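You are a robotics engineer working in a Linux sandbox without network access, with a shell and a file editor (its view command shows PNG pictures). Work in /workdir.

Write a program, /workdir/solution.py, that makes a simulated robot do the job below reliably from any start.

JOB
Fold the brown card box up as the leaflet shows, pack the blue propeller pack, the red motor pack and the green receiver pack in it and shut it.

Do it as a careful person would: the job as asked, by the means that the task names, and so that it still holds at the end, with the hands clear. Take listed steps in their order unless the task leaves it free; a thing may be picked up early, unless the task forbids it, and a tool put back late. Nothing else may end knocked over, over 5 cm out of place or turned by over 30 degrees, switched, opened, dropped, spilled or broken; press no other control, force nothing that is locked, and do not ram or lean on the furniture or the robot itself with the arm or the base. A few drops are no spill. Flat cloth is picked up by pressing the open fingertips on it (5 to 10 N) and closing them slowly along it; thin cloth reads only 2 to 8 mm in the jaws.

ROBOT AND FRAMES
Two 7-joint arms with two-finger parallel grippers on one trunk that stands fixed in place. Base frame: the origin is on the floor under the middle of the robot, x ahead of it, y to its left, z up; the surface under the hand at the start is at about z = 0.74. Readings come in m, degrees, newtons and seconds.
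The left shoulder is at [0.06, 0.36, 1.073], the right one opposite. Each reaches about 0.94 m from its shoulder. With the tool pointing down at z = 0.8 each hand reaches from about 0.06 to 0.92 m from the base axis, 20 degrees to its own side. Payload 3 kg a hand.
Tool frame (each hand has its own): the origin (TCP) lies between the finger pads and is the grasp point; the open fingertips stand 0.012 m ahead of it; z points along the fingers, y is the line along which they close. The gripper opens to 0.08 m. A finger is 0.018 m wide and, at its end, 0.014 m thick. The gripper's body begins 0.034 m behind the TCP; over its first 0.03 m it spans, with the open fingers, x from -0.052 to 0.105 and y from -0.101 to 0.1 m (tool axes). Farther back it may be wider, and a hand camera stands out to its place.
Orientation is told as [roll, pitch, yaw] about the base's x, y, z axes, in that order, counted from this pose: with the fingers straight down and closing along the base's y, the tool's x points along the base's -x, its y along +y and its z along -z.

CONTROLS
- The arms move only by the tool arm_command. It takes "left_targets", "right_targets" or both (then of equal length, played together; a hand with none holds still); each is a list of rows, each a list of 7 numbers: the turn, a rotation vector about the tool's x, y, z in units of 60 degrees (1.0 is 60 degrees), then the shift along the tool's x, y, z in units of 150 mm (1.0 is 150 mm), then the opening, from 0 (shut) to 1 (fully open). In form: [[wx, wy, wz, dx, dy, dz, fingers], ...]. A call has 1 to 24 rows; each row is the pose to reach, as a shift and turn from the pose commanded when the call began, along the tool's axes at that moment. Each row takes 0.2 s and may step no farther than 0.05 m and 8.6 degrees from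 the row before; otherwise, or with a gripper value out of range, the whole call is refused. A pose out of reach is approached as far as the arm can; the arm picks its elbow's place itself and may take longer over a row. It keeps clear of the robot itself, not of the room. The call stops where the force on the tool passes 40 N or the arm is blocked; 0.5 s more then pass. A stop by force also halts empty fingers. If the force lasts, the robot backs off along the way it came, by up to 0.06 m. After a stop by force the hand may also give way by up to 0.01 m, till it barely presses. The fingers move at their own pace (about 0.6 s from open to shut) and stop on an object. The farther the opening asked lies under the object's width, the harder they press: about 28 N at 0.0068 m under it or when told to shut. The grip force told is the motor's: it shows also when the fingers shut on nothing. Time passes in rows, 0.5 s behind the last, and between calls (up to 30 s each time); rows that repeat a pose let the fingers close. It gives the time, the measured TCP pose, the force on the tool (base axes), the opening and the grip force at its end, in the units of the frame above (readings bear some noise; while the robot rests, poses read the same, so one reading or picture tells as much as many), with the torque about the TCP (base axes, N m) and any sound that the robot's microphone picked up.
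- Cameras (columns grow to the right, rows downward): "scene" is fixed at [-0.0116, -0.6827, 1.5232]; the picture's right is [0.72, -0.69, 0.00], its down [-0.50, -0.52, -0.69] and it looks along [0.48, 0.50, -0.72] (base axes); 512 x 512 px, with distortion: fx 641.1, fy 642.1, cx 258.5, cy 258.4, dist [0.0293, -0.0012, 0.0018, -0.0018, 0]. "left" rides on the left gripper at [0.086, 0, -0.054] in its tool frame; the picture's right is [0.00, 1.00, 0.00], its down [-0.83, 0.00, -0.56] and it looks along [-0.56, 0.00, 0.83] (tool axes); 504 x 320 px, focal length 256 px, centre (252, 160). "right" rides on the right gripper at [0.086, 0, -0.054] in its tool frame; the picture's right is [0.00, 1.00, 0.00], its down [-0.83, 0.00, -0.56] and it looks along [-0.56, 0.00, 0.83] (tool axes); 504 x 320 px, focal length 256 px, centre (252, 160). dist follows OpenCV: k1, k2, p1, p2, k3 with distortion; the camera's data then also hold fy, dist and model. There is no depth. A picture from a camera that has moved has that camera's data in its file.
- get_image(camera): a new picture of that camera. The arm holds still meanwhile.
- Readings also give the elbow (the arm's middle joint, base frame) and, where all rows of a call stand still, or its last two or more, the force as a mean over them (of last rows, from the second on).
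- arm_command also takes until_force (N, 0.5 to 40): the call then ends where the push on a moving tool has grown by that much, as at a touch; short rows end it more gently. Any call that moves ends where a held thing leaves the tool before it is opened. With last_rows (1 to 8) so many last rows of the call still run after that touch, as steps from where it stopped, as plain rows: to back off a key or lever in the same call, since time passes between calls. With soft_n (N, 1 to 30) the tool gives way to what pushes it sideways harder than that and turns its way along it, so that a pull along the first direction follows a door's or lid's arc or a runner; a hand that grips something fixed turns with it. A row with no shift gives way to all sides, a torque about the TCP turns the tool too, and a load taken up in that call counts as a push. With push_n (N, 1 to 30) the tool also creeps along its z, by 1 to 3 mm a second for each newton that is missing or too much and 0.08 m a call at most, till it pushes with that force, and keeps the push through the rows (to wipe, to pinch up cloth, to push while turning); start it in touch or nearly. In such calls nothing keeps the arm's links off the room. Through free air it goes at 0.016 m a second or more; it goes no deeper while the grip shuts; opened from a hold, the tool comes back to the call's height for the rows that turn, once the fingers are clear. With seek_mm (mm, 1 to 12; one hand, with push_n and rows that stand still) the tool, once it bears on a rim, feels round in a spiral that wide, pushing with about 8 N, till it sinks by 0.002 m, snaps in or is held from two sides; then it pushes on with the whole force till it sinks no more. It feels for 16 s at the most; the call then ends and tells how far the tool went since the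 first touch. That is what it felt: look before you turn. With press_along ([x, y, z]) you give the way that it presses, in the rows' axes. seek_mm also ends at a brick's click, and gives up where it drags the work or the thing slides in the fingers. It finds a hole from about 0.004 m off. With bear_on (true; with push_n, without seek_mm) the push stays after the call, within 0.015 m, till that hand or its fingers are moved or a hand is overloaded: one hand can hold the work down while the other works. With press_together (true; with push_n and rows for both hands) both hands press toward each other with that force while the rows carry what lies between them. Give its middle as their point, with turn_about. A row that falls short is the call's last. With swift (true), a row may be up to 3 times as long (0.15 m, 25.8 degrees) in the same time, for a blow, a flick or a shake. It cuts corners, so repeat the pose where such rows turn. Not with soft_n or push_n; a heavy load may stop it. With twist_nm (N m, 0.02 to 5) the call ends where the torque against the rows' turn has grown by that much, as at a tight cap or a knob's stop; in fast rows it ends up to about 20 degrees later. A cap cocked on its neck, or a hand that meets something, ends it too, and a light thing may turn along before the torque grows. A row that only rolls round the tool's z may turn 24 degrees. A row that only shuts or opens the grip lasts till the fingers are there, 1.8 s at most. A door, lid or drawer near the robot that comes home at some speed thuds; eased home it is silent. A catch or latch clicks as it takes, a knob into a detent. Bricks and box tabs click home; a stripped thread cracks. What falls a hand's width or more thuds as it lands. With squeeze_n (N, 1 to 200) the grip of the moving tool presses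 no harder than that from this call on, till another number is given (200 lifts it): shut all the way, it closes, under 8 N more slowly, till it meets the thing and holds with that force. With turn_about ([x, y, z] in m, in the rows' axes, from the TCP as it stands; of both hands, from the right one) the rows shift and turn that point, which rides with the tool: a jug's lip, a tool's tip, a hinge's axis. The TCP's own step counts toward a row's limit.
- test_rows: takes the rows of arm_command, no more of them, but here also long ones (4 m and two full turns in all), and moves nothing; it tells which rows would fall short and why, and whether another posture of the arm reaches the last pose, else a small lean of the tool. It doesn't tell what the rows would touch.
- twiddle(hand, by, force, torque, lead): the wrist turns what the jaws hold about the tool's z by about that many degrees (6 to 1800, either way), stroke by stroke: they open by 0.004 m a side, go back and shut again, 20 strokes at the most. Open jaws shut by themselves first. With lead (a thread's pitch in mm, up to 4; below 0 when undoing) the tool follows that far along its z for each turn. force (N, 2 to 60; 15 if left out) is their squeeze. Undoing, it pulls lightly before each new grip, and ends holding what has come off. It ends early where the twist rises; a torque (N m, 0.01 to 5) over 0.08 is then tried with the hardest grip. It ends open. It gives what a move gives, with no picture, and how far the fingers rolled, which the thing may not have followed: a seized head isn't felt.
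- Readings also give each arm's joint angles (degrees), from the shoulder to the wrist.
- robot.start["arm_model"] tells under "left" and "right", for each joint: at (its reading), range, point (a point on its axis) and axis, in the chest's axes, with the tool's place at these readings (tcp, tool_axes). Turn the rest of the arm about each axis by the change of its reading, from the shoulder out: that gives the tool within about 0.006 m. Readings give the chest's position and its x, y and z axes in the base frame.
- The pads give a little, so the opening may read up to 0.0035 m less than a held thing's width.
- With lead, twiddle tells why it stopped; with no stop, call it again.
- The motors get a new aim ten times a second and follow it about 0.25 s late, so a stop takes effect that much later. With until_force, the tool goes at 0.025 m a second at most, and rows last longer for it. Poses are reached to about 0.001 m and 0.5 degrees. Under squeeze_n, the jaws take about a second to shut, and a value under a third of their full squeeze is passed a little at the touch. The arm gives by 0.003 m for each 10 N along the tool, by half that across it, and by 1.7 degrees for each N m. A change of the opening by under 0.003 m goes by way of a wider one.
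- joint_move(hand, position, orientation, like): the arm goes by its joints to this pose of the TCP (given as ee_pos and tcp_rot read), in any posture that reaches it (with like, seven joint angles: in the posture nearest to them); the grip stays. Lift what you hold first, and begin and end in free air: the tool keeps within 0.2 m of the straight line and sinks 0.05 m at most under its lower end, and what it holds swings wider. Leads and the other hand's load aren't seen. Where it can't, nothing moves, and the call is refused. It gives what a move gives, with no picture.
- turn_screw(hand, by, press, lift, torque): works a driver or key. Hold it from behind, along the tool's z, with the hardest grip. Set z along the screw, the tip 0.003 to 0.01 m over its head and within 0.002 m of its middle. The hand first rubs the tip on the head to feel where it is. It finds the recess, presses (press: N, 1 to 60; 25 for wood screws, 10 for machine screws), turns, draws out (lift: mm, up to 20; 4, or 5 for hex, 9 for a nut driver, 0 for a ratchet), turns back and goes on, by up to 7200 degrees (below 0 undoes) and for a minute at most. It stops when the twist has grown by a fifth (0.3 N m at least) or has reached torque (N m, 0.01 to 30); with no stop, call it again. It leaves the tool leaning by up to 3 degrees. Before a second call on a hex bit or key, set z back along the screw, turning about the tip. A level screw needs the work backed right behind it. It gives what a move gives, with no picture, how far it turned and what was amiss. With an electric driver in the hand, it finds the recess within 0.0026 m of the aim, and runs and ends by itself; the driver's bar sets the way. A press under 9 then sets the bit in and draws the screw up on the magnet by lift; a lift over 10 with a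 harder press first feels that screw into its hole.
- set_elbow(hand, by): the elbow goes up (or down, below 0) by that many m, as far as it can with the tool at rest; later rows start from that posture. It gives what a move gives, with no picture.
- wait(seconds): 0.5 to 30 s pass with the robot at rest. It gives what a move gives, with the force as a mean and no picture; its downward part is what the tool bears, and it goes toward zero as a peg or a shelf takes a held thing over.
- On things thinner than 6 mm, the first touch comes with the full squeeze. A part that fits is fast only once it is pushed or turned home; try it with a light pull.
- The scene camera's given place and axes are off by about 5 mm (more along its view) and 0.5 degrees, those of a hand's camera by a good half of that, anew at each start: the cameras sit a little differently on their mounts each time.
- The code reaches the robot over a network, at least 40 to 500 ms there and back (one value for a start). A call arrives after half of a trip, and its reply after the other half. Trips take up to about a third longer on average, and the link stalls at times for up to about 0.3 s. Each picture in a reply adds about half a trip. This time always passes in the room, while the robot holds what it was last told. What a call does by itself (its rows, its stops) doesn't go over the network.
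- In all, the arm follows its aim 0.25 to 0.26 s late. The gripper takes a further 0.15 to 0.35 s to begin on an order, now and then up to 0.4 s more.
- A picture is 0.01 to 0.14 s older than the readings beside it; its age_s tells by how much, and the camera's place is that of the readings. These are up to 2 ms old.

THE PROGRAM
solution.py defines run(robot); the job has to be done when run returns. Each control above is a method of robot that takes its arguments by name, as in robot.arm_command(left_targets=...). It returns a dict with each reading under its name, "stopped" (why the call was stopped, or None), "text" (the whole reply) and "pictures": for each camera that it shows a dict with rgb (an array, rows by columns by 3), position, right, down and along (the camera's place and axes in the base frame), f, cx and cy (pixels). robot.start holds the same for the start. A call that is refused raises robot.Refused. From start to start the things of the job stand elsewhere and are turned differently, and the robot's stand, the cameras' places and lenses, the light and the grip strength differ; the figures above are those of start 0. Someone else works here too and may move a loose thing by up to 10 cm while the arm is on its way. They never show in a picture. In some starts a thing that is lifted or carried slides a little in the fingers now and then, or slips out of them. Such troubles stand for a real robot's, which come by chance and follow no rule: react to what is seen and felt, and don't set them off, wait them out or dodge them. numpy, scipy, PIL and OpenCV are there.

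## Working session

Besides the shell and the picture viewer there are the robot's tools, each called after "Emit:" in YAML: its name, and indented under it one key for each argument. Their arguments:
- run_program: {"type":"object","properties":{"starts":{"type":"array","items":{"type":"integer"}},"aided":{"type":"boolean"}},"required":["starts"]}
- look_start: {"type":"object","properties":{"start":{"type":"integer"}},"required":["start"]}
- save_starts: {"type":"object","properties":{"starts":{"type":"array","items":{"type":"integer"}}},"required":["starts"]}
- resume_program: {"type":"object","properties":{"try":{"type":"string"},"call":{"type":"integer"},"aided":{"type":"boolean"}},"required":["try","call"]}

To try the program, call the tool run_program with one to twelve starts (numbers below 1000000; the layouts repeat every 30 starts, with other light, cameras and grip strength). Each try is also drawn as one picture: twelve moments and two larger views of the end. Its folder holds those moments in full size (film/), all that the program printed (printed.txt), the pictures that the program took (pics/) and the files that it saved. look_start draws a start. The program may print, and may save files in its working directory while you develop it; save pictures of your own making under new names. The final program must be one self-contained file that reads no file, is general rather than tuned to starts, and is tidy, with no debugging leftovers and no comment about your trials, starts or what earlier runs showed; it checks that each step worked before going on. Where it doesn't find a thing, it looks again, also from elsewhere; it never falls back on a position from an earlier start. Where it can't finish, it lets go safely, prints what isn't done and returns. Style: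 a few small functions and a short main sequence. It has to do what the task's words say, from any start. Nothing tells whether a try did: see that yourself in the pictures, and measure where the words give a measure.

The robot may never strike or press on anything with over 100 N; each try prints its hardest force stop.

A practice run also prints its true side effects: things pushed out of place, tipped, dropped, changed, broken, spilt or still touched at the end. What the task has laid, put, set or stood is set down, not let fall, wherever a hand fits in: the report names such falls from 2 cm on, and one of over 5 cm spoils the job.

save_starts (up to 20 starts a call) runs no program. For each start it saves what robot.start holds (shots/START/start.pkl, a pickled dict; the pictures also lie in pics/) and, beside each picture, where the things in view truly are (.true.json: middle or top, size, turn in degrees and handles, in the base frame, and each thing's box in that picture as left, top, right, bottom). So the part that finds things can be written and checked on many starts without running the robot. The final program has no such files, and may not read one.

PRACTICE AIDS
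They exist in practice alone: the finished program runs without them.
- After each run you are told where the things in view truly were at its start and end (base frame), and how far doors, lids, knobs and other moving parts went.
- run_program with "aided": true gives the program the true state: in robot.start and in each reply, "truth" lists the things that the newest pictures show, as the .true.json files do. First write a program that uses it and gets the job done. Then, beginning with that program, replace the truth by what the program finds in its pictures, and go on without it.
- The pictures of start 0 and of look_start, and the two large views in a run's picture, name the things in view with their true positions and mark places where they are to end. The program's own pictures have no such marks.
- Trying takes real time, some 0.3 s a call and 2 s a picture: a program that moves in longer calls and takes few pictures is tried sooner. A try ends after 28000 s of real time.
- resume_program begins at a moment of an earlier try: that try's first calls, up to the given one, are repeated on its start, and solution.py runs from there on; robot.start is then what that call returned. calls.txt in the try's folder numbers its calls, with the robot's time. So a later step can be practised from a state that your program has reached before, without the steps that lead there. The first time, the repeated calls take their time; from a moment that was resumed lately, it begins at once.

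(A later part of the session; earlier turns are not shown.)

Emit:
run_program:
  starts: [33,34,35,36,37,40,42,43,44,49,57,46]
  aided: true

```text
start 33: the program ran to its end; ended at 800 s after 348 calls; force stops 1, the hardest at 40 N; side effects: none; picture: runs/109_start33/film.png
truly, at the start (base frame, m): brown card box middle [0.489, -0.171, 0.741], turned 156.0 degrees; blue propeller pack middle [0.393, 0.142, 0.749], turned -132.0 degrees; brown card box inside top [0.489, -0.173, 0.743], turned 156.0 degrees; red motor pack middle [0.453, 0.06, 0.75], turned -4.0 degrees; green receiver pack middle [0.548, 0.127, 0.748], turned 104.0 degrees; brown card box back wall middle [0.444, -0.274, 0.741], turned to -0.0 degrees (shut 90.0, open 0.0); brown card box left side middle [0.578, -0.21, 0.741], turned to -0.0 degrees (shut 90.0, open 0.0); brown card box left back ear middle [0.534, -0.313, 0.741], turned to 0.0 degrees (shut 90.0, open 0.0); brown card box right side middle [0.4, -0.133, 0.741], turned to -0.0 degrees (shut 90.0, open 0.0); brown card box right back ear middle [0.356, -0.235, 0.741], turned to 0.0 degrees (shut 90.0, open 0.0); brown card box front wall middle [0.534, -0.069, 0.741], turned to -0.0 degrees (shut 90.0, open 0.0); brown card box left front ear middle [0.623, -0.107, 0.741], turned to -0.0 degrees (shut 90.0, open 0.0); box leaflet middle [0.749, -0.163, 0.873], turned -90.0 degrees; brown card box wall top middle [0.546, -0.042, 0.741], turned to -0.0 degrees (shut 90.0, open 0.0); brown card box lid middle [0.402, -0.372, 0.741], turned to -0.0 degrees (shut 90.0, open 0.0); brown card box right front ear middle [0.446, -0.03, 0.741], turned to -0.0 degrees (shut 90.0, open 0.0)
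truly, at the end (base frame, m): brown card box middle [0.468, -0.084, 0.741], turned 178.0 degrees; brown card box wall top middle [0.471, -0.001, 0.792], turned to 90.6 degrees (shut 90.0, open 0.0); brown card box lid flap middle [0.471, -0.009, 0.772], turned to 87.4 degrees (shut 90.0, open 0.0); brown card box front wall middle [0.471, 0.003, 0.767], turned to 89.4 degrees (shut 90.0, open 0.0); brown card box inner wall middle [0.471, -0.004, 0.767], turned to 88.6 degrees (shut 90.0, open 0.0); brown card box lid middle [0.467, -0.091, 0.793], turned to 92.2 degrees (shut 90.0, open 0.0); brown card box left lid wing middle [0.535, -0.091, 0.773], turned to 89.2 degrees (shut 90.0, open 0.0); brown card box left side middle [0.539, -0.087, 0.767], turned to 89.2 degrees (shut 90.0, open 0.0); brown card box back wall middle [0.464, -0.172, 0.767], turned to 87.5 degrees (shut 90.0, open 0.0); brown card box right lid wing middle [0.4, -0.085, 0.773], turned to 88.3 degrees (shut 90.0, open 0.0); brown card box right side middle [0.396, -0.081, 0.767], turned to 89.7 degrees (shut 90.0, open 0.0); box leaflet middle [0.749, -0.163, 0.873], turned -90.0 degrees
truly, parts that move: brown card box back wall turns from 90 (shut) to 0 (open) degrees: -0 at the start, -0.8 to 90.5 on the way, 87.5 at the end; brown card box left side turns from 90 (shut) to 0 (open) degrees: -0 at the start, -0 to 124.7 on the way, 89.2 at the end; brown card box left back ear turns from 90 (shut) to 0 (open) degrees: 0 at the start, 0 to 168 on the way, 89.4 at the end; brown card box right side turns from 90 (shut) to 0 (open) degrees: -0 at the start, -0 to 126.9 on the way, 89.7 at the end; brown card box right back ear turns from 90 (shut) to 0 (open) degrees: 0 at the start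, 0 to 163.9 on the way, 89.4 at the end; brown card box front wall turns from 90 (shut) to 0 (open) degrees: -0 at the start, -0.3 to 90.5 on the way, 89.4 at the end; brown card box left front ear turns from 90 (shut) to 0 (open) degrees: -0 at the start, -0 to 172 on the way, 89.6 at the end; brown card box wall top turns from 90 (shut) to 0 (open) degrees: -0 at the start, -0.2 to 96.2 on the way, 90.6 at the end

start 34: the program ran to its end; ended at 793 s after 330 calls; force stops 0; side effects: none; picture: runs/109_start34/film.png
truly, at the start (base frame, m): brown card box middle [0.467, -0.169, 0.741], turned -168.0 degrees; blue propeller pack middle [0.471, 0.108, 0.749], turned -59.0 degrees; brown card box inside top [0.468, -0.171, 0.743], turned -168.0 degrees; red motor pack middle [0.585, 0.129, 0.75], turned 164.0 degrees; green receiver pack middle [0.589, 0.049, 0.748], turned 128.0 degrees; brown card box back wall middle [0.492, -0.279, 0.741], turned to -0.0 degrees (shut 90.0, open 0.0); brown card box left side middle [0.562, -0.148, 0.741], turned to -0.0 degrees (shut 90.0, open 0.0); brown card box left back ear middle [0.586, -0.257, 0.741], turned to 0.0 degrees (shut 90.0, open 0.0); brown card box right side middle [0.373, -0.19, 0.741], turned to -0.0 degrees (shut 90.0, open 0.0); box leaflet middle [0.749, -0.22, 0.873], turned -90.0 degrees; brown card box right back ear middle [0.397, -0.299, 0.741], turned to 0.0 degrees (shut 90.0, open 0.0); brown card box front wall middle [0.443, -0.059, 0.741], turned to -0.0 degrees (shut 90.0, open 0.0); brown card box left front ear middle [0.538, -0.038, 0.741], turned to -0.0 degrees (shut 90.0, open 0.0); brown card box wall top middle [0.437, -0.031, 0.741], turned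 to -0.0 degrees (shut 90.0, open 0.0); brown card box lid middle [0.515, -0.383, 0.741], turned to 0.0 degrees (shut 90.0, open 0.0); brown card box right front ear middle [0.348, -0.08, 0.741], turned to -0.0 degrees (shut 90.0, open 0.0)
truly, at the end (base frame, m): brown card box middle [0.474, -0.077, 0.741], turned 179.0 degrees; brown card box wall top middle [0.475, 0.007, 0.792], turned to 94.0 degrees (shut 90.0, open 0.0); brown card box lid flap middle [0.475, -0.001, 0.773], turned to 87.4 degrees (shut 90.0, open 0.0); brown card box front wall middle [0.475, 0.01, 0.767], turned to 89.5 degrees (shut 90.0, open 0.0); brown card box inner wall middle [0.475, 0.003, 0.767], turned to 85.2 degrees (shut 90.0, open 0.0); brown card box lid middle [0.474, -0.084, 0.793], turned to 92.2 degrees (shut 90.0, open 0.0); brown card box left lid wing middle [0.541, -0.081, 0.773], turned to 88.1 degrees (shut 90.0, open 0.0); brown card box left side middle [0.546, -0.078, 0.767], turned to 89.6 degrees (shut 90.0, open 0.0); brown card box back wall middle [0.473, -0.164, 0.767], turned to 87.5 degrees (shut 90.0, open 0.0); brown card box right lid wing middle [0.407, -0.079, 0.773], turned to 89.7 degrees (shut 90.0, open 0.0); brown card box right side middle [0.402, -0.075, 0.767], turned to 89.6 degrees (shut 90.0, open 0.0); box leaflet middle [0.749, -0.22, 0.873], turned -90.0 degrees
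truly, parts that move: brown card box back wall turns from 90 (shut) to 0 (open) degrees: -0 at the start, -1 to 90.5 on the way, 87.5 at the end; brown card box left side turns from 90 (shut) to 0 (open) degrees: -0 at the start, -0 to 122.4 on the way, 89.6 at the end; brown card box left back ear turns from 90 (shut) to 0 (open) degrees: 0 at the start, 0 to 168.2 on the way, 89.4 at the end; brown card box right side turns from 90 (shut) to 0 (open) degrees: -0 at the start, -0.1 to 127.1 on the way, 89.6 at the end; brown card box right back ear turns from 90 (shut) to 0 (open) degrees: 0 at the start, 0 to 165.7 on the way, 89.4 at the end; brown card box front wall turns from 90 (shut) to 0 (open) degrees: -0 at the start, -0.4 to 90.5 on the way, 89.5 at the end; brown card box left front ear turns from 90 (shut) to 0 (open) degrees: -0 at the start, -0 to 168.6 on the way, 89.6 at the end; brown card box wall top turns from 90 (shut) to 0 (open) degrees: -0 at the start, -0.2 to 94.1 on the way, 94 at the end

start 35: the program ran to its end; ended at 424 s after 176 calls; force stops 4, the hardest at 51 N; side effects: none; picture: runs/109_start35/film.png
truly, at the start (base frame, m): brown card box middle [0.473, -0.14, 0.741], turned 179.0 degrees; blue propeller pack middle [0.391, 0.129, 0.749], turned -26.0 degrees; brown card box inside top [0.473, -0.141, 0.743], turned 179.0 degrees; red motor pack middle [0.551, 0.09, 0.75], turned -56.0 degrees; green receiver pack middle [0.579, 0.172, 0.748], turned -29.0 degrees; box leaflet middle [0.699, -0.17, 0.873], turned -90.0 degrees; brown card box left side middle [0.57, -0.14, 0.741], turned to -0.0 degrees (shut 90.0, open 0.0); brown card box left back ear middle [0.569, -0.252, 0.741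], turned to 0.0 degrees (shut 90.0, open 0.0); lens carton middle [0.733, -0.141, 1.247], turned -89.0 degrees; brown card box back wall middle [0.472, -0.252, 0.741], turned to -0.0 degrees (shut 90.0, open 0.0); brown card box left front ear middle [0.571, -0.028, 0.741], turned to -0.0 degrees (shut 90.0, open 0.0); label carton middle [0.733, -0.225, 1.249], turned -94.0 degrees; brown card box front wall middle [0.474, -0.027, 0.741], turned to -0.0 degrees (shut 90.0, open 0.0); brown card box right side middle [0.376, -0.139, 0.741], turned to -0.0 degrees (shut 90.0, open 0.0); brown card box wall top middle [0.474, 0.002, 0.741], turned to -0.0 degrees (shut 90.0, open 0.0); brown card box right back ear middle [0.375, -0.25, 0.741], turned to 0.0 degrees (shut 90.0, open 0.0)
truly, at the end (base frame, m): brown card box middle [0.42, -0.12, 0.741], turned 178.0 degrees; blue propeller pack middle [0.391, 0.129, 0.749], turned -26.0 degrees; brown card box inside top [0.42, -0.122, 0.743], turned 178.0 degrees; red motor pack middle [0.551, 0.09, 0.75], turned -56.0 degrees; green receiver pack middle [0.579, 0.172, 0.748], turned -29.0 degrees; brown card box inner wall middle [0.423, -0.018, 0.795], turned to 60.4 degrees (shut 90.0, open 0.0); brown card box wall top middle [0.424, 0.004, 0.779], turned to 48.3 degrees (shut 90.0, open 0.0); brown card box left front ear middle [0.477, -0.038, 0.777], turned to 87.9 degrees (shut 90.0, open 0.0); brown card box front wall middle [0.423, -0.015, 0.759], turned to 41.7 degrees (shut 90.0, open 0.0); brown card box right front ear middle [0.367, -0.035, 0.777], turned to 88.3 degrees (shut 90.0, open 0.0); brown card box left back ear middle [0.473, -0.204, 0.776], turned to 91.3 degrees (shut 90.0, open 0.0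); brown card box lid middle [0.413, -0.339, 0.742], turned to -0.2 degrees (shut 90.0, open 0.0); brown card box right back ear middle [0.361, -0.201, 0.776], turned to 91.4 degrees (shut 90.0, open 0.0); brown card box back wall middle [0.416, -0.232, 0.742], turned to 0.1 degrees (shut 90.0, open 0.0); brown card box left lid wing middle [0.5, -0.345, 0.742], turned to 0.3 degrees (shut 90.0, open 0.0); brown card box left side middle [0.501, -0.123, 0.765], turned to 66.5 degrees (shut 90.0, open 0.0)
truly, parts that move: brown card box left side turns from 90 (shut) to 0 (open) degrees: -0 at the start, -0 to 127.8 on the way, 66.5 at the end; brown card box left back ear turns from 90 (shut) to 0 (open) degrees: 0 at the start, 0 to 165.8 on the way, 91.3 at the end; brown card box back wall turns from 90 (shut) to 0 (open) degrees: -0 at the start, -0.3 to 0.9 on the way, 0.1 at the end; brown card box left front ear turns from 90 (shut) to 0 (open) degrees: -0 at the start, -0 to 165.8 on the way, 87.9 at the end; brown card box front wall turns from 90 (shut) to 0 (open) degrees: -0 at the start, -0.3 to 90.3 on the way, 41.7 at the end; brown card box right side turns from 90 (shut) to 0 (open) degrees: -0 at the start, -0 to 127.6 on the way, 85.1 at the end; brown card box wall top turns from 90 (shut) to 0 (open) degrees: -0 at the start, -0.1 to 97.7 on the way, 48.3 at the end; brown card box right back ear turns from 90 (shut) to 0 (open) degrees: 0 at the start, 0 to 168.5 on the way, 91.4 at the end

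start 36: the program ran to its end; ended at 804 s after 380 calls; force stops 2, the hardest at 40 N; side effects: none; picture: runs/109_start36/film.png
truly, at the start (base frame, m): brown card box middle [0.482, -0.015, 0.741], turned 162.0 degrees; blue propeller pack middle [0.401, 0.175, 0.749], turned -174.0 degrees; brown card box inside top [0.481, -0.017, 0.743], turned 162.0 degrees; red motor pack middle [0.513, 0.232, 0.75], turned 68.0 degrees; green receiver pack middle [0.673, 0.172, 0.748], turned -143.0 degrees; box leaflet middle [0.749, -0.12, 0.873], turned -90.0 degrees; brown card box left back ear middle [0.54, -0.151, 0.741], turned to 0.0 degrees (shut 90.0, open 0.0); brown card box left side middle [0.574, -0.045, 0.741], turned to -0.0 degrees (shut 90.0, open 0.0); brown card box inner wall middle [0.534, 0.146, 0.741], turned to -0.0 degrees (shut 90.0, open 0.0); brown card box left lid wing middle [0.496, -0.254, 0.741], turned to 0.0 degrees (shut 90.0, open 0.0); brown card box back wall middle [0.447, -0.122, 0.741], turned to -0.0 degrees (shut 90.0, open 0.0); brown card box left front ear middle [0.609, 0.062, 0.741], turned to -0.0 degrees (shut 90.0, open 0.0); brown card box wall top middle [0.525, 0.119, 0.741], turned to -0.0 degrees (shut 90.0, open 0.0); brown card box right front ear middle [0.424, 0.122, 0.741], turned to -0.0 degrees (shut 90.0, open 0.0); brown card box front wall middle [0.517, 0.092, 0.741], turned to -0.0 degrees (shut 90.0, open 0.0); brown card box lid middle [0.415, -0.224, 0.741], turned to 0.0 degrees (shut 90.0, open 0.0)
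truly, at the end (base frame, m): brown card box middle [0.472, -0.016, 0.741], turned 177.0 degrees; brown card box wall top middle [0.476, 0.067, 0.792], turned to 94.3 degrees (shut 90.0, open 0.0); brown card box lid flap middle [0.476, 0.059, 0.772], turned to 87.2 degrees (shut 90.0, open 0.0); brown card box front wall middle [0.476, 0.071, 0.767], turned to 89.5 degrees (shut 90.0, open 0.0); brown card box inner wall middle [0.476, 0.063, 0.767], turned to 84.9 degrees (shut 90.0, open 0.0); brown card box lid middle [0.472, -0.023, 0.793], turned to 92.4 degrees (shut 90.0, open 0.0); brown card box left lid wing middle [0.539, -0.023, 0.773], turned to 88.6 degrees (shut 90.0, open 0.0); brown card box back wall middle [0.468, -0.104, 0.767], turned to 87.5 degrees (shut 90.0, open 0.0); brown card box left side middle [0.544, -0.02, 0.767], turned to 89.7 degrees (shut 90.0, open 0.0); brown card box right lid wing middle [0.404, -0.017, 0.773], turned to 88.0 degrees (shut 90.0, open 0.0); brown card box right side middle [0.401, -0.013, 0.767], turned to 90.1 degrees (shut 90.0, open 0.0); box leaflet middle [0.749, -0.12, 0.873], turned -90.0 degrees
truly, parts that move: brown card box left back ear turns from 90 (shut) to 0 (open) degrees: 0 at the start, 0 to 165.6 on the way, 89.4 at the end; brown card box left side turns from 90 (shut) to 0 (open) degrees: -0 at the start, -0 to 125.9 on the way, 89.7 at the end; brown card box inner wall turns from 90 (shut) to 0 (open) degrees: -0 at the start, -0 to 104.5 on the way, 84.9 at the end; brown card box left lid wing turns from 90 (shut) to 0 (open) degrees: 0 at the start, 0 to 172 on the way, 88.6 at the end; brown card box back wall turns from 90 (shut) to 0 (open) degrees: -0 at the start, -0.6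 to 90.5 on the way, 87.5 at the end; brown card box left front ear turns from 90 (shut) to 0 (open) degrees: -0 at the start, -0 to 165.9 on the way, 89.6 at the end; brown card box wall top turns from 90 (shut) to 0 (open) degrees: -0 at the start, -0.1 to 94.4 on the way, 94.3 at the end; brown card box right front ear turns from 90 (shut) to 0 (open) degrees: -0 at the start, -0 to 167.3 on the way, 89.6 at the end

start 37: the program ran to its end; ended at 773 s after 357 calls; force stops 1, the hardest at 40 N; side effects: none; picture: runs/109_start37/film.png
truly, at the start (base frame, m): brown card box middle [0.358, -0.147, 0.741], turned -169.0 degrees; blue propeller pack middle [0.345, 0.102, 0.749], turned 32.0 degrees; brown card box inside top [0.358, -0.149, 0.743], turned -169.0 degrees; red motor pack middle [0.434, 0.057, 0.75], turned -14.0 degrees; green receiver pack middle [0.55, 0.115, 0.748], turned -161.0 degrees; box leaflet middle [0.642, -0.232, 0.873], turned -90.0 degrees; brown card box left back ear middle [0.475, -0.238, 0.741], turned to 0.0 degrees (shut 90.0, open 0.0); brown card box left side middle [0.453, -0.128, 0.741], turned to -0.0 degrees (shut 90.0, open 0.0); brown card box back wall middle [0.38, -0.257, 0.741], turned to -0.0 degrees (shut 90.0, open 0.0); brown card box left lid wing middle [0.487, -0.348, 0.741], turned to 0.0 degrees (shut 90.0, open 0.0); brown card box lid middle [0.401, -0.362, 0.741], turned to 0.0 degrees (shut 90.0, open 0.0); brown card box right back ear middle [0.285, -0.276, 0.741], turned to 0.0 degrees (shut 90.0, open 0.0); brown card box left front ear middle [0.431, -0.018, 0.741], turned to -0.0 degrees (shut 90.0, open 0.0); brown card box right lid wing middle [0.316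, -0.382, 0.741], turned to 0.0 degrees (shut 90.0, open 0.0); brown card box right side middle [0.263, -0.166, 0.741], turned to -0.0 degrees (shut 90.0, open 0.0); brown card box lid flap middle [0.421, -0.462, 0.741], turned to 0.0 degrees (shut 90.0, open 0.0)
truly, at the end (base frame, m): brown card box middle [0.366, 0.03, 0.741], turned 178.0 degrees; brown card box wall top middle [0.369, 0.113, 0.793], turned to 87.4 degrees (shut 90.0, open 0.0); brown card box lid flap middle [0.369, 0.105, 0.772], turned to 87.4 degrees (shut 90.0, open 0.0); brown card box front wall middle [0.369, 0.116, 0.767], turned to 89.4 degrees (shut 90.0, open 0.0); brown card box inner wall middle [0.369, 0.109, 0.768], turned to 91.8 degrees (shut 90.0, open 0.0); brown card box lid middle [0.366, 0.022, 0.793], turned to 92.2 degrees (shut 90.0, open 0.0); brown card box left lid wing middle [0.433, 0.024, 0.773], turned to 89.1 degrees (shut 90.0, open 0.0); brown card box back wall middle [0.363, -0.058, 0.767], turned to 87.5 degrees (shut 90.0, open 0.0); brown card box left side middle [0.438, 0.027, 0.767], turned to 89.2 degrees (shut 90.0, open 0.0); brown card box right lid wing middle [0.298, 0.028, 0.773], turned to 88.2 degrees (shut 90.0, open 0.0); brown card box right back ear middle [0.32, -0.052, 0.767], turned to 89.4 degrees (shut 90.0, open 0.0); brown card box right side middle [0.295, 0.032, 0.767], turned to 89.8 degrees (shut 90.0, open 0.0); box leaflet middle [0.642, -0.232, 0.873], turned -90.0 degrees
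truly, parts that move: brown card box left back ear turns from 90 (shut) to 0 (open) degrees: 0 at the start, 0 to 168.9 on the way, 89.5 at the end; brown card box left side turns from 90 (shut) to 0 (open) degrees: -0 at the start, -0 to 124.8 on the way, 89.2 at the end; brown card box back wall turns from 90 (shut) to 0 (open) degrees: -0 at the start, -1.3 to 90.5 on the way, 87.5 at the end; brown card box left lid wing turns from 90 (shut) to 0 (open) degrees: 0 at the start, 0 to 172 on the way, 89.1 at the end; brown card box lid turns from 90 (shut) to 0 (open) degrees: 0 at the start, -1.4 to 92.2 on the way, 92.2 at the end; brown card box right back ear turns from 90 (shut) to 0 (open) degrees: 0 at the start, 0 to 168.2 on the way, 89.4 at the end; brown card box left front ear turns from 90 (shut) to 0 (open) degrees: -0 at the start, -0 to 167.4 on the way, 89.6 at the end; brown card box right lid wing turns from 90 (shut) to 0 (open) degrees: 0 at the start, -0.1 to 172 on the way, 88.2 at the end

start 40: the program ran to its end; ended at 822 s after 362 calls; force stops 3, the hardest at 40 N; side effects: none; picture: runs/109_start40/film.png
truly, at the start (base frame, m): brown card box middle [0.391, -0.208, 0.741], turned -174.0 degrees; blue propeller pack middle [0.362, 0.103, 0.749], turned 23.0 degrees; brown card box inside top [0.392, -0.209, 0.743], turned -174.0 degrees; red motor pack middle [0.542, 0.076, 0.75], turned -159.0 degrees; green receiver pack middle [0.574, 0.143, 0.748], turned 0.0 degrees; box leaflet middle [0.635, -0.201, 0.873], turned -90.0 degrees; brown card box left back ear middle [0.5, -0.308, 0.741], turned to 0.0 degrees (shut 90.0, open 0.0); brown card box left side middle [0.488, -0.197, 0.741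], turned to -0.0 degrees (shut 90.0, open 0.0); bearing carton middle [0.683, 0.038, 1.243], turned -87.0 degrees; brown card box back wall middle [0.404, -0.319, 0.741], turned to -0.0 degrees (shut 90.0, open 0.0); brown card box left lid wing middle [0.502, -0.419, 0.741], turned to 0.0 degrees (shut 90.0, open 0.0); skid carton middle [0.683, -0.053, 1.255], turned -92.0 degrees; brown card box left front ear middle [0.475, -0.085, 0.741], turned to -0.0 degrees (shut 90.0, open 0.0); brown card box lid middle [0.415, -0.426, 0.741], turned to 0.0 degrees (shut 90.0, open 0.0); brown card box front wall middle [0.379, -0.096, 0.741], turned to -0.0 degrees (shut 90.0, open 0.0); brown card box wall top middle [0.376, -0.067, 0.741], turned to -0.0 degrees (shut 90.0, open 0.0)
truly, at the end (base frame, m): brown card box middle [0.354, 0.031, 0.741], turned 179.0 degrees; brown card box wall top middle [0.355, 0.114, 0.793], turned to 89.6 degrees (shut 90.0, open 0.0); brown card box lid flap middle [0.355, 0.106, 0.771], turned to 87.0 degrees (shut 90.0, open 0.0); brown card box front wall middle [0.355, 0.118, 0.767], turned to 89.4 degrees (shut 90.0, open 0.0); brown card box lid middle [0.354, 0.024, 0.792], turned to 92.7 degrees (shut 90.0, open 0.0); brown card box left lid wing middle [0.421, 0.026, 0.772], turned to 88.7 degrees (shut 90.0, open 0.0); brown card box left side middle [0.426, 0.03, 0.767], turned to 89.3 degrees (shut 90.0, open 0.0); brown card box back wall middle [0.353, -0.057, 0.767], turned to 87.5 degrees (shut 90.0, open 0.0); brown card box right lid wing middle [0.286, 0.028, 0.772], turned to 88.1 degrees (shut 90.0, open 0.0); brown card box right side middle [0.282, 0.032, 0.767], turned to 89.5 degrees (shut 90.0, open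 0.0); box leaflet middle [0.635, -0.201, 0.873], turned -90.0 degrees; bearing carton middle [0.683, 0.038, 1.243], turned -87.0 degrees; skid carton middle [0.683, -0.053, 1.255], turned -92.0 degrees
truly, parts that move: brown card box left back ear turns from 90 (shut) to 0 (open) degrees: 0 at the start, 0 to 166.9 on the way, 89.5 at the end; brown card box left side turns from 90 (shut) to 0 (open) degrees: -0 at the start, -0 to 126.7 on the way, 89.3 at the end; brown card box back wall turns from 90 (shut) to 0 (open) degrees: -0 at the start, -0.6 to 90.5 on the way, 87.5 at the end; brown card box left lid wing turns from 90 (shut) to 0 (open) degrees: 0 at the start, 0 to 172 on the way, 88.7 at the end; brown card box left front ear turns from 90 (shut) to 0 (open) degrees: -0 at the start, -0 to 165.5 on the way, 89.6 at the end; brown card box lid turns from 90 (shut) to 0 (open) degrees: 0 at the start, -1.4 to 92.7 on the way, 92.7 at the end; brown card box front wall turns from 90 (shut) to 0 (open) degrees: -0 at the start, -0.3 to 90.5 on the way, 89.4 at the end; brown card box wall top turns from 90 (shut) to 0 (open) degrees: -0 at the start, -0.1 to 97.9 on the way, 89.6 at the end

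start 42: the program ran to its end; ended at 840 s after 354 calls; force stops 0; side effects: none; picture: runs/109_start42/film.png
truly, at the start (base frame, m): brown card box middle [0.363, -0.152, 0.741], turned -167.0 degrees; blue propeller pack middle [0.595, 0.116, 0.749], turned -24.0 degrees; brown card box inside top [0.364, -0.153, 0.743], turned -167.0 degrees; red motor pack middle [0.38, 0.115, 0.75], turned 64.0 degrees; green receiver pack middle [0.476, 0.095, 0.748], turned -102.0 degrees; box leaflet middle [0.649, -0.22, 0.873], turned -90.0 degrees; lens carton middle [0.683, -0.191, 1.247], turned -89.0 degrees; brown card box left side middle [0.458, -0.13, 0.741], turned to -0.0 degrees (shut 90.0, open 0.0); skid carton middle [0.683, -0.103, 1.255], turned -92.0 degrees; brown card box left back ear middle [0.483, -0.239, 0.741], turned to 0.0 degrees (shut 90.0, open 0.0); label carton middle [0.683, -0.275, 1.249], turned -94.0 degrees; brown card box back wall middle [0.389, -0.261, 0.741], turned to -0.0 degrees (shut 90.0, open 0.0); brown card box left front ear middle [0.433, -0.02, 0.741], turned to -0.0 degrees (shut 90.0, open 0.0); brown card box front wall middle [0.338, -0.042, 0.741], turned to -0.0 degrees (shut 90.0, open 0.0); brown card box right side middle [0.269, -0.174, 0.741], turned to -0.0 degrees (shut 90.0, open 0.0); brown card box left lid wing middle [0.498, -0.349, 0.741], turned to 0.0 degrees (shut 90.0, open 0.0)
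truly, at the end (base frame, m): brown card box middle [0.369, 0.031, 0.741], turned 178.0 degrees; brown card box wall top middle [0.371, 0.115, 0.793], turned to 82.0 degrees (shut 90.0, open 0.0); brown card box lid flap middle [0.371, 0.106, 0.772], turned to 87.5 degrees (shut 90.0, open 0.0); brown card box inner wall middle [0.371, 0.111, 0.768], turned to 97.1 degrees (shut 90.0, open 0.0); brown card box front wall middle [0.372, 0.118, 0.767], turned to 89.5 degrees (shut 90.0, open 0.0); brown card box lid middle [0.369, 0.024, 0.793], turned to 92.2 degrees (shut 90.0, open 0.0); brown card box left lid wing middle [0.436, 0.026, 0.773], turned to 89.3 degrees (shut 90.0, open 0.0); brown card box left side middle [0.441, 0.029, 0.767], turned to 89.2 degrees (shut 90.0, open 0.0); brown card box back wall middle [0.367, -0.057, 0.767], turned to 87.5 degrees (shut 90.0, open 0.0); brown card box right lid wing middle [0.302, 0.029, 0.773], turned to 89.6 degrees (shut 90.0, open 0.0); brown card box right side middle [0.298, 0.033, 0.767], turned to 90.4 degrees (shut 90.0, open 0.0); box leaflet middle [0.649, -0.22, 0.873], turned -90.0 degrees; light switch middle [0.736, 0.16, 1.15], turned to 9.0 degrees (shut -9.0, open 9.0); lens carton middle [0.683, -0.191, 1.247], turned -89.0 degrees; skid carton middle [0.683, -0.103, 1.255], turned -92.0 degrees; label carton middle [0.683, -0.275, 1.249], turned -94.0 degrees
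truly, parts that move: brown card box left side turns from 90 (shut) to 0 (open) degrees: -0 at the start, -0 to 127.1 on the way, 89.2 at the end; brown card box left back ear turns from 90 (shut) to 0 (open) degrees: 0 at the start, 0 to 166.2 on the way, 89.6 at the end; brown card box back wall turns from 90 (shut) to 0 (open) degrees: -0 at the start, -0.5 to 90.5 on the way, 87.5 at the end; brown card box left front ear turns from 90 (shut) to 0 (open) degrees: -0 at the start, -0 to 166.4 on the way, 89.6 at the end; brown card box front wall turns from 90 (shut) to 0 (open) degrees: -0 at the start, -0.3 to 90.5 on the way, 89.5 at the end; brown card box right side turns from 90 (shut) to 0 (open) degrees: -0 at the start, -0 to 127.1 on the way, 90.4 at the end; brown card box left lid wing turns from 90 (shut) to 0 (open) degrees: 0 at the start, 0 to 172 on the way, 89.3 at the end; brown card box inner wall turns from 90 (shut) to 0 (open) degrees: 0 at the start, 0 to 109.1 on the way, 97.1 at the end

start 43: the program ran to its end; ended at 900 s after 382 calls; force stops 0; side effects: none; picture: runs/109_start43/film.png
truly, at the start (base frame, m): brown card box middle [0.396, -0.158, 0.741], turned 173.0 degrees; blue propeller pack middle [0.332, 0.1, 0.749], turned -175.0 degrees; brown card box inside top [0.396, -0.16, 0.743], turned 173.0 degrees; red motor pack middle [0.425, 0.095, 0.75], turned 38.0 degrees; green receiver pack middle [0.537, 0.042, 0.748], turned 158.0 degrees; box leaflet middle [0.649, -0.22, 0.873], turned -90.0 degrees; brown card box inner wall middle [0.418, 0.01, 0.741], turned to 0.0 degrees (shut 90.0, open 0.0); brown card box left front ear middle [0.507, -0.059, 0.741], turned to -0.0 degrees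 (shut 90.0, open 0.0); brown card box left back ear middle [0.478, -0.281, 0.741], turned to 0.0 degrees (shut 90.0, open 0.0); brown card box left lid wing middle [0.453, -0.39, 0.741], turned to 0.0 degrees (shut 90.0, open 0.0); brown card box wall top middle [0.414, -0.018, 0.741], turned to -0.0 degrees (shut 90.0, open 0.0); brown card box front wall middle [0.411, -0.046, 0.741], turned to -0.0 degrees (shut 90.0, open 0.0); brown card box back wall middle [0.381, -0.269, 0.741], turned to -0.0 degrees (shut 90.0, open 0.0); brown card box lid middle [0.368, -0.375, 0.741], turned to 0.0 degrees (shut 90.0, open 0.0); brown card box left side middle [0.492, -0.17, 0.741], turned to -0.0 degrees (shut 90.0, open 0.0); brown card box lid flap middle [0.354, -0.477, 0.741], turned to 0.0 degrees (shut 90.0, open 0.0)
truly, at the end (base frame, m): brown card box middle [0.37, 0.034, 0.741], turned 179.0 degrees; brown card box wall top middle [0.371, 0.118, 0.793], turned to 83.3 degrees (shut 90.0, open 0.0); brown card box lid flap middle [0.371, 0.11, 0.773], turned to 87.6 degrees (shut 90.0, open 0.0); brown card box inner wall middle [0.371, 0.114, 0.768], turned to 95.9 degrees (shut 90.0, open 0.0); brown card box front wall middle [0.371, 0.121, 0.767], turned to 89.5 degrees (shut 90.0, open 0.0); brown card box lid middle [0.37, 0.027, 0.793], turned to 92.1 degrees (shut 90.0, open 0.0); brown card box left lid wing middle [0.438, 0.03, 0.773], turned to 89.5 degrees (shut 90.0, open 0.0); brown card box left side middle [0.442, 0.034, 0.767], turned to 89.2 degrees (shut 90.0, open 0.0); brown card box back wall middle [0.37, -0.053, 0.767], turned to 87.5 degrees (shut 90.0, open 0.0); brown card box right lid wing middle [0.303, 0.031, 0.773], turned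 to 88.5 degrees (shut 90.0, open 0.0); brown card box right side middle [0.299, 0.035, 0.767], turned to 89.5 degrees (shut 90.0, open 0.0); box leaflet middle [0.649, -0.22, 0.873], turned -90.0 degrees
truly, parts that move: brown card box inner wall turns from 90 (shut) to 0 (open) degrees: 0 at the start, 0 to 109.4 on the way, 95.9 at the end; brown card box left front ear turns from 90 (shut) to 0 (open) degrees: -0 at the start, -0 to 167.7 on the way, 89.6 at the end; brown card box left back ear turns from 90 (shut) to 0 (open) degrees: 0 at the start, 0 to 166.5 on the way, 89.5 at the end; brown card box left lid wing turns from 90 (shut) to 0 (open) degrees: 0 at the start, 0 to 172 on the way, 89.5 at the end; brown card box wall top turns from 90 (shut) to 0 (open) degrees: -0 at the start, -0.2 to 91.6 on the way, 83.3 at the end; brown card box front wall turns from 90 (shut) to 0 (open) degrees: -0 at the start, -0.4 to 90.5 on the way, 89.5 at the end; brown card box back wall turns from 90 (shut) to 0 (open) degrees: -0 at the start, -1.1 to 90.5 on the way, 87.5 at the end; brown card box lid turns from 90 (shut) to 0 (open) degrees: 0 at the start, -2.4 to 92.1 on the way, 92.1 at the end

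start 44: the program ran to its end; ended at 931 s after 357 calls; force stops 0; side effects: none; picture: runs/109_start44/film.png
truly, at the start (base frame, m): brown card box middle [0.474, -0.212, 0.741], turned 176.0 degrees; blue propeller pack middle [0.404, 0.101, 0.749], turned -74.0 degrees; brown card box inside top [0.474, -0.214, 0.743], turned 176.0 degrees; red motor pack middle [0.505, 0.095, 0.75], turned 60.0 degrees; green receiver pack middle [0.622, 0.109, 0.748], turned -169.0 degrees; box leaflet middle [0.749, -0.22, 0.873], turned -90.0 degrees; brown card box left back ear middle [0.563, -0.33, 0.741], turned to 0.0 degrees (shut 90.0, open 0.0); brown card box left side middle [0.571, -0.219, 0.741], turned to -0.0 degrees (shut 90.0, open 0.0); brown card box back wall middle [0.466, -0.324, 0.741], turned to -0.0 degrees (shut 90.0, open 0.0); brown card box left lid wing middle [0.545, -0.44, 0.741], turned to 0.0 degrees (shut 90.0, open 0.0); brown card box left front ear middle [0.579, -0.107, 0.741], turned to -0.0 degrees (shut 90.0, open 0.0); brown card box inner wall middle [0.487, -0.043, 0.741], turned to 0.0 degrees (shut 90.0, open 0.0); brown card box wall top middle [0.485, -0.071, 0.741], turned to -0.0 degrees (shut 90.0, open 0.0); brown card box lid middle [0.458, -0.431, 0.741], turned to 0.0 degrees (shut 90.0, open 0.0); brown card box front wall middle [0.483, -0.1, 0.741], turned to -0.0 degrees (shut 90.0, open 0.0); brown card box right back ear middle [0.369, -0.316, 0.741], turned to 0.0 degrees (shut 90.0, open 0.0)
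truly, at the end (base frame, m): brown card box middle [0.473, -0.074, 0.741], turned 180.0 degrees; brown card box wall top middle [0.474, 0.009, 0.792], turned to 91.3 degrees (shut 90.0, open 0.0); brown card box lid flap middle [0.474, 0.001, 0.772], turned to 87.2 degrees (shut 90.0, open 0.0); brown card box front wall middle [0.474, 0.012, 0.767], turned to 89.4 degrees (shut 90.0, open 0.0); brown card box inner wall middle [0.474, 0.005, 0.767], turned to 87.9 degrees (shut 90.0, open 0.0); brown card box lid middle [0.473, -0.082, 0.792], turned to 92.5 degrees (shut 90.0, open 0.0); brown card box left lid wing middle [0.54, -0.079, 0.773], turned to 89.7 degrees (shut 90.0, open 0.0); brown card box back wall middle [0.472, -0.162, 0.767], turned to 87.5 degrees (shut 90.0, open 0.0); brown card box left side middle [0.545, -0.075, 0.767], turned to 89.3 degrees (shut 90.0, open 0.0); brown card box right lid wing middle [0.406, -0.078, 0.773], turned to 89.4 degrees (shut 90.0, open 0.0); brown card box right side middle [0.401, -0.074, 0.767], turned to 89.4 degrees (shut 90.0, open 0.0); box leaflet middle [0.749, -0.22, 0.873], turned -90.0 degrees
truly, parts that move: brown card box left back ear turns from 90 (shut) to 0 (open) degrees: 0 at the start, 0 to 167.3 on the way, 89.4 at the end; brown card box left side turns from 90 (shut) to 0 (open) degrees: -0 at the start, -0 to 128.8 on the way, 89.3 at the end; brown card box back wall turns from 90 (shut) to 0 (open) degrees: -0 at the start, -1 to 90.5 on the way, 87.5 at the end; brown card box left lid wing turns from 90 (shut) to 0 (open) degrees: 0 at the start, 0 to 172 on the way, 89.7 at the end; brown card box left front ear turns from 90 (shut) to 0 (open) degrees: -0 at the start, -0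 to 167.4 on the way, 89.6 at the end; brown card box inner wall turns from 90 (shut) to 0 (open) degrees: 0 at the start, 0 to 102 on the way, 87.9 at the end; brown card box wall top turns from 90 (shut) to 0 (open) degrees: -0 at the start, -0.2 to 97.6 on the way, 91.3 at the end; brown card box lid turns from 90 (shut) to 0 (open) degrees: 0 at the start, -0.4 to 92.5 on the way, 92.5 at the end

start 49: the program ran to its end; ended at 797 s after 333 calls; force stops 1, the hardest at 40 N; side effects: none; picture: runs/109_start49/film.png
truly, at the start (base frame, m): brown card box middle [0.511, -0.103, 0.741], turned -166.0 degrees; blue propeller pack middle [0.508, 0.198, 0.749], turned -68.0 degrees; brown card box inside top [0.511, -0.104, 0.743], turned -166.0 degrees; red motor pack middle [0.62, 0.12, 0.75], turned 47.0 degrees; green receiver pack middle [0.65, 0.224, 0.748], turned 140.0 degrees; brown card box back wall middle [0.538, -0.212, 0.741], turned to -0.0 degrees (shut 90.0, open 0.0); brown card box left back ear middle [0.632, -0.188, 0.741], turned to 0.0 degrees (shut 90.0, open 0.0); brown card box left side middle [0.605, -0.079, 0.741], turned to -0.0 degrees (shut 90.0, open 0.0); box leaflet middle [0.799, -0.12, 0.873], turned -90.0 degrees; label carton middle [0.833, -0.175, 1.249], turned -94.0 degrees; brown card box right back ear middle [0.444, -0.235, 0.741], turned to 0.0 degrees (shut 90.0, open 0.0); brown card box lid middle [0.564, -0.315, 0.741], turned to 0.0 degrees (shut 90.0, open 0.0); brown card box right side middle [0.417, -0.126, 0.741], turned to -0.0 degrees (shut 90.0, open 0.0); lens carton middle [0.833, -0.091, 1.247], turned -89.0 degrees; brown card box left lid wing middle [0.649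, -0.298, 0.741], turned to 0.0 degrees (shut 90.0, open 0.0); lamp strip carton middle [0.833, -0.267, 1.262], turned -87.0 degrees
truly, at the end (base frame, m): brown card box middle [0.519, -0.051, 0.741], turned 177.0 degrees; brown card box wall top middle [0.523, 0.032, 0.792], turned to 90.8 degrees (shut 90.0, open 0.0); brown card box lid flap middle [0.523, 0.024, 0.773], turned to 87.6 degrees (shut 90.0, open 0.0); brown card box front wall middle [0.523, 0.035, 0.767], turned to 89.4 degrees (shut 90.0, open 0.0); brown card box inner wall middle [0.523, 0.028, 0.767], turned to 88.4 degrees (shut 90.0, open 0.0); brown card box lid middle [0.519, -0.058, 0.793], turned to 92.0 degrees (shut 90.0, open 0.0); brown card box left lid wing middle [0.586, -0.058, 0.773], turned to 89.2 degrees (shut 90.0, open 0.0); brown card box left side middle [0.591, -0.055, 0.767], turned to 89.2 degrees (shut 90.0, open 0.0); brown card box back wall middle [0.514, -0.139, 0.767], turned to 87.5 degrees (shut 90.0, open 0.0); brown card box right lid wing middle [0.452, -0.052, 0.773], turned to 89.8 degrees (shut 90.0, open 0.0); brown card box right side middle [0.447, -0.048, 0.767], turned to 89.2 degrees (shut 90.0, open 0.0); box leaflet middle [0.799, -0.12, 0.873], turned -90.0 degrees; bearing carton middle [0.833, 0.088, 1.243], turned -87.0 degrees; label carton middle [0.833, -0.175, 1.249], turned -94.0 degrees; skid carton middle [0.833, -0.003, 1.255], turned -92.0 degrees; connector carton middle [0.833, -0.357, 1.24], turned -92.0 degrees
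truly, parts that move: brown card box back wall turns from 90 (shut) to 0 (open) degrees: -0 at the start, -0.6 to 90.5 on the way, 87.5 at the end; brown card box left back ear turns from 90 (shut) to 0 (open) degrees: 0 at the start, 0 to 167.3 on the way, 89.4 at the end; brown card box left side turns from 90 (shut) to 0 (open) degrees: -0 at the start, -0 to 125.8 on the way, 89.2 at the end; brown card box right back ear turns from 90 (shut) to 0 (open) degrees: 0 at the start, 0 to 165.8 on the way, 89.4 at the end; brown card box lid turns from 90 (shut) to 0 (open) degrees: 0 at the start, -1.3 to 92 on the way, 92 at the end; brown card box right side turns from 90 (shut) to 0 (open) degrees: -0 at the start, -0.1 to 123.8 on the way, 89.2 at the end; brown card box left lid wing turns from 90 (shut) to 0 (open) degrees: 0 at the start, 0 to 171.7 on the way, 89.2 at the end; brown card box right front ear turns from 90 (shut) to 0 (open) degrees: -0 at the start, -0 to 167.4 on the way, 89.6 at the end

start 57: the program ran to its end; ended at 963 s after 392 calls; force stops 2, the hardest at 40 N; side effects: none; picture: runs/109_start57/film.png
truly, at the start (base frame, m): brown card box middle [0.471, -0.251, 0.741], turned -178.0 degrees; blue propeller pack middle [0.338, 0.022, 0.749], turned -85.0 degrees; brown card box inside top [0.471, -0.252, 0.743], turned -178.0 degrees; red motor pack middle [0.464, -0.004, 0.75], turned 157.0 degrees; green receiver pack middle [0.601, -0.003, 0.748], turned -120.0 degrees; brown card box inner wall middle [0.466, -0.081, 0.741], turned to 0.0 degrees (shut 90.0, open 0.0); label carton middle [0.733, -0.325, 1.249], turned -94.0 degrees; brown card box wall top middle [0.467, -0.11, 0.741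], turned to -0.0 degrees (shut 90.0, open 0.0); lens carton middle [0.733, -0.241, 1.247], turned -89.0 degrees; brown card box front wall middle [0.468, -0.138, 0.741], turned to -0.0 degrees (shut 90.0, open 0.0); brown card box back wall middle [0.475, -0.363, 0.741], turned to -0.0 degrees (shut 90.0, open 0.0); brown card box left front ear middle [0.565, -0.135, 0.741], turned to -0.0 degrees (shut 90.0, open 0.0); brown card box right back ear middle [0.378, -0.365, 0.741], turned to 0.0 degrees (shut 90.0, open 0.0); box leaflet middle [0.699, -0.27, 0.873], turned -90.0 degrees; brown card box left back ear middle [0.572, -0.359, 0.741], turned to 0.0 degrees (shut 90.0, open 0.0); brown card box right front ear middle [0.371, -0.141, 0.741], turned to -0.0 degrees (shut 90.0, open 0.0)
truly, at the end (base frame, m): brown card box middle [0.419, -0.071, 0.741], turned 178.0 degrees; brown card box wall top middle [0.422, 0.012, 0.792], turned to 91.1 degrees (shut 90.0, open 0.0); brown card box lid flap middle [0.422, 0.004, 0.773], turned to 87.5 degrees (shut 90.0, open 0.0); brown card box front wall middle [0.422, 0.016, 0.767], turned to 89.4 degrees (shut 90.0, open 0.0); brown card box inner wall middle [0.422, 0.009, 0.767], turned to 88.1 degrees (shut 90.0, open 0.0); brown card box lid middle [0.419, -0.078, 0.793], turned to 92.1 degrees (shut 90.0, open 0.0); brown card box left lid wing middle [0.486, -0.077, 0.773], turned to 89.8 degrees (shut 90.0, open 0.0); brown card box left side middle [0.491, -0.074, 0.767], turned to 89.3 degrees (shut 90.0, open 0.0); brown card box back wall middle [0.415, -0.159, 0.767], turned to 87.5 degrees (shut 90.0, open 0.0); brown card box right lid wing middle [0.352, -0.072, 0.773], turned to 90.1 degrees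 (shut 90.0, open 0.0); brown card box right side middle [0.347, -0.068, 0.767], turned to 89.5 degrees (shut 90.0, open 0.0); box leaflet middle [0.699, -0.27, 0.873], turned -90.0 degrees; lens carton middle [0.733, -0.241, 1.247], turned -89.0 degrees; label carton middle [0.733, -0.325, 1.249], turned -94.0 degrees; skid carton middle [0.733, -0.153, 1.255], turned -92.0 degrees
truly, parts that move: brown card box inner wall turns from 90 (shut) to 0 (open) degrees: 0 at the start, 0 to 108.7 on the way, 88.1 at the end; brown card box wall top turns from 90 (shut) to 0 (open) degrees: -0 at the start, -0.2 to 98.3 on the way, 91.1 at the end; brown card box front wall turns from 90 (shut) to 0 (open) degrees: -0 at the start, -0.5 to 90.5 on the way, 89.4 at the end; brown card box back wall turns from 90 (shut) to 0 (open) degrees: -0 at the start, -0.6 to 90.5 on the way, 87.5 at the end; brown card box left front ear turns from 90 (shut) to 0 (open) degrees: -0 at the start, -0 to 165 on the way, 89.6 at the end; brown card box right back ear turns from 90 (shut) to 0 (open) degrees: 0 at the start, 0 to 166.3 on the way, 89.4 at the end; brown card box left back ear turns from 90 (shut) to 0 (open) degrees: 0 at the start, 0 to 165.2 on the way, 89.4 at the end; brown card box right front ear turns from 90 (shut) to 0 (open) degrees: -0 at the start, -0 to 165.8 on the way, 89.6 at the end

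start 46: the program ran to its end; ended at 949 s after 382 calls; force stops 0; side effects: none; picture: runs/109_start46/film.png
truly, at the start (base frame, m): brown card box middle [0.412, -0.127, 0.741], turned -180.0 degrees; blue propeller pack middle [0.366, 0.161, 0.749], turned -96.0 degrees; brown card box inside top [0.412, -0.128, 0.743], turned -180.0 degrees; red motor pack middle [0.59, 0.17, 0.75], turned 139.0 degrees; green receiver pack middle [0.495, 0.113, 0.748], turned -55.0 degrees; label carton middle [0.683, -0.175, 1.249], turned -94.0 degrees; lamp strip carton middle [0.683, -0.267, 1.262], turned -87.0 degrees; connector carton middle [0.683, -0.357, 1.24], turned -92.0 degrees; box leaflet middle [0.65, -0.098, 0.873], turned -90.0 degrees; brown card box left side middle [0.509, -0.126, 0.741], turned to -0.0 degrees (shut 90.0, open 0.0); brown card box left back ear middle [0.51, -0.238, 0.741], turned to 0.0 degrees (shut 90.0, open 0.0); brown card box back wall middle [0.413, -0.239, 0.741], turned to -0.0 degrees (shut 90.0, open 0.0); brown card box left front ear middle [0.508, -0.013, 0.741], turned to -0.0 degrees (shut 90.0, open 0.0); brown card box left lid wing middle [0.5, -0.349, 0.741], turned to 0.0 degrees (shut 90.0, open 0.0); door lever middle [0.772, 0.612, 1.021], turned to -0.0 degrees (shut 0.0, open 40.0); brown card box lid middle [0.414, -0.346, 0.741], turned to 0.0 degrees (shut 90.0, open 0.0)
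truly, at the end (base frame, m): brown card box middle [0.371, 0.035, 0.741], turned 178.0 degrees; brown card box wall top middle [0.374, 0.119, 0.792], turned to 94.6 degrees (shut 90.0, open 0.0); brown card box lid flap middle [0.374, 0.111, 0.772], turned to 87.2 degrees (shut 90.0, open 0.0); brown card box front wall middle [0.374, 0.122, 0.767], turned to 89.5 degrees (shut 90.0, open 0.0); brown card box inner wall middle [0.374, 0.115, 0.767], turned to 84.6 degrees (shut 90.0, open 0.0); brown card box lid middle [0.371, 0.028, 0.793], turned to 92.4 degrees (shut 90.0, open 0.0); brown card box left lid wing middle [0.439, 0.029, 0.773], turned to 89.3 degrees (shut 90.0, open 0.0); brown card box left side middle [0.443, 0.033, 0.767], turned to 89.7 degrees (shut 90.0, open 0.0); brown card box back wall middle [0.369, -0.052, 0.767], turned to 87.5 degrees (shut 90.0, open 0.0); brown card box right lid wing middle [0.304, 0.034, 0.773], turned to 88.8 degrees (shut 90.0, open 0.0); brown card box right side middle [0.3, 0.038, 0.767], turned to 90.6 degrees (shut 90.0, open 0.0); box leaflet middle [0.65, -0.098, 0.873], turned -90.0 degrees; label carton middle [0.683, -0.175, 1.249], turned -94.0 degrees; light switch middle [0.736, 0.26, 1.15], turned to 9.0 degrees (shut -9.0, open 9.0); lamp strip carton middle [0.683, -0.267, 1.262], turned -87.0 degrees; connector carton middle [0.683, -0.357, 1.24], turned -92.0 degrees
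truly, parts that move: brown card box left side turns from 90 (shut) to 0 (open) degrees: -0 at the start, -0 to 127.4 on the way, 89.7 at the end; brown card box left back ear turns from 90 (shut) to 0 (open) degrees: 0 at the start, 0 to 168 on the way, 89.4 at the end; brown card box back wall turns from 90 (shut) to 0 (open) degrees: -0 at the start, -0.6 to 90.5 on the way, 87.5 at the end; brown card box left front ear turns from 90 (shut) to 0 (open) degrees: -0 at the start, -0 to 165.4 on the way, 89.6 at the end; brown card box left lid wing turns from 90 (shut) to 0 (open) degrees: 0 at the start, 0 to 171.3 on the way, 89.3 at the end; door lever turns from 0 (shut) to 40 (open) degrees: -0 at the start, -0 to -0 on the way, -0 at the end; brown card box lid turns from 90 (shut) to 0 (open) degrees: 0 at the start, -1 to 92.4 on the way, 92.4 at the end; brown card box inner wall turns from 90 (shut) to 0 (open) degrees: 0 at the start, 0 to 100.2 on the way, 84.6 at the end
```

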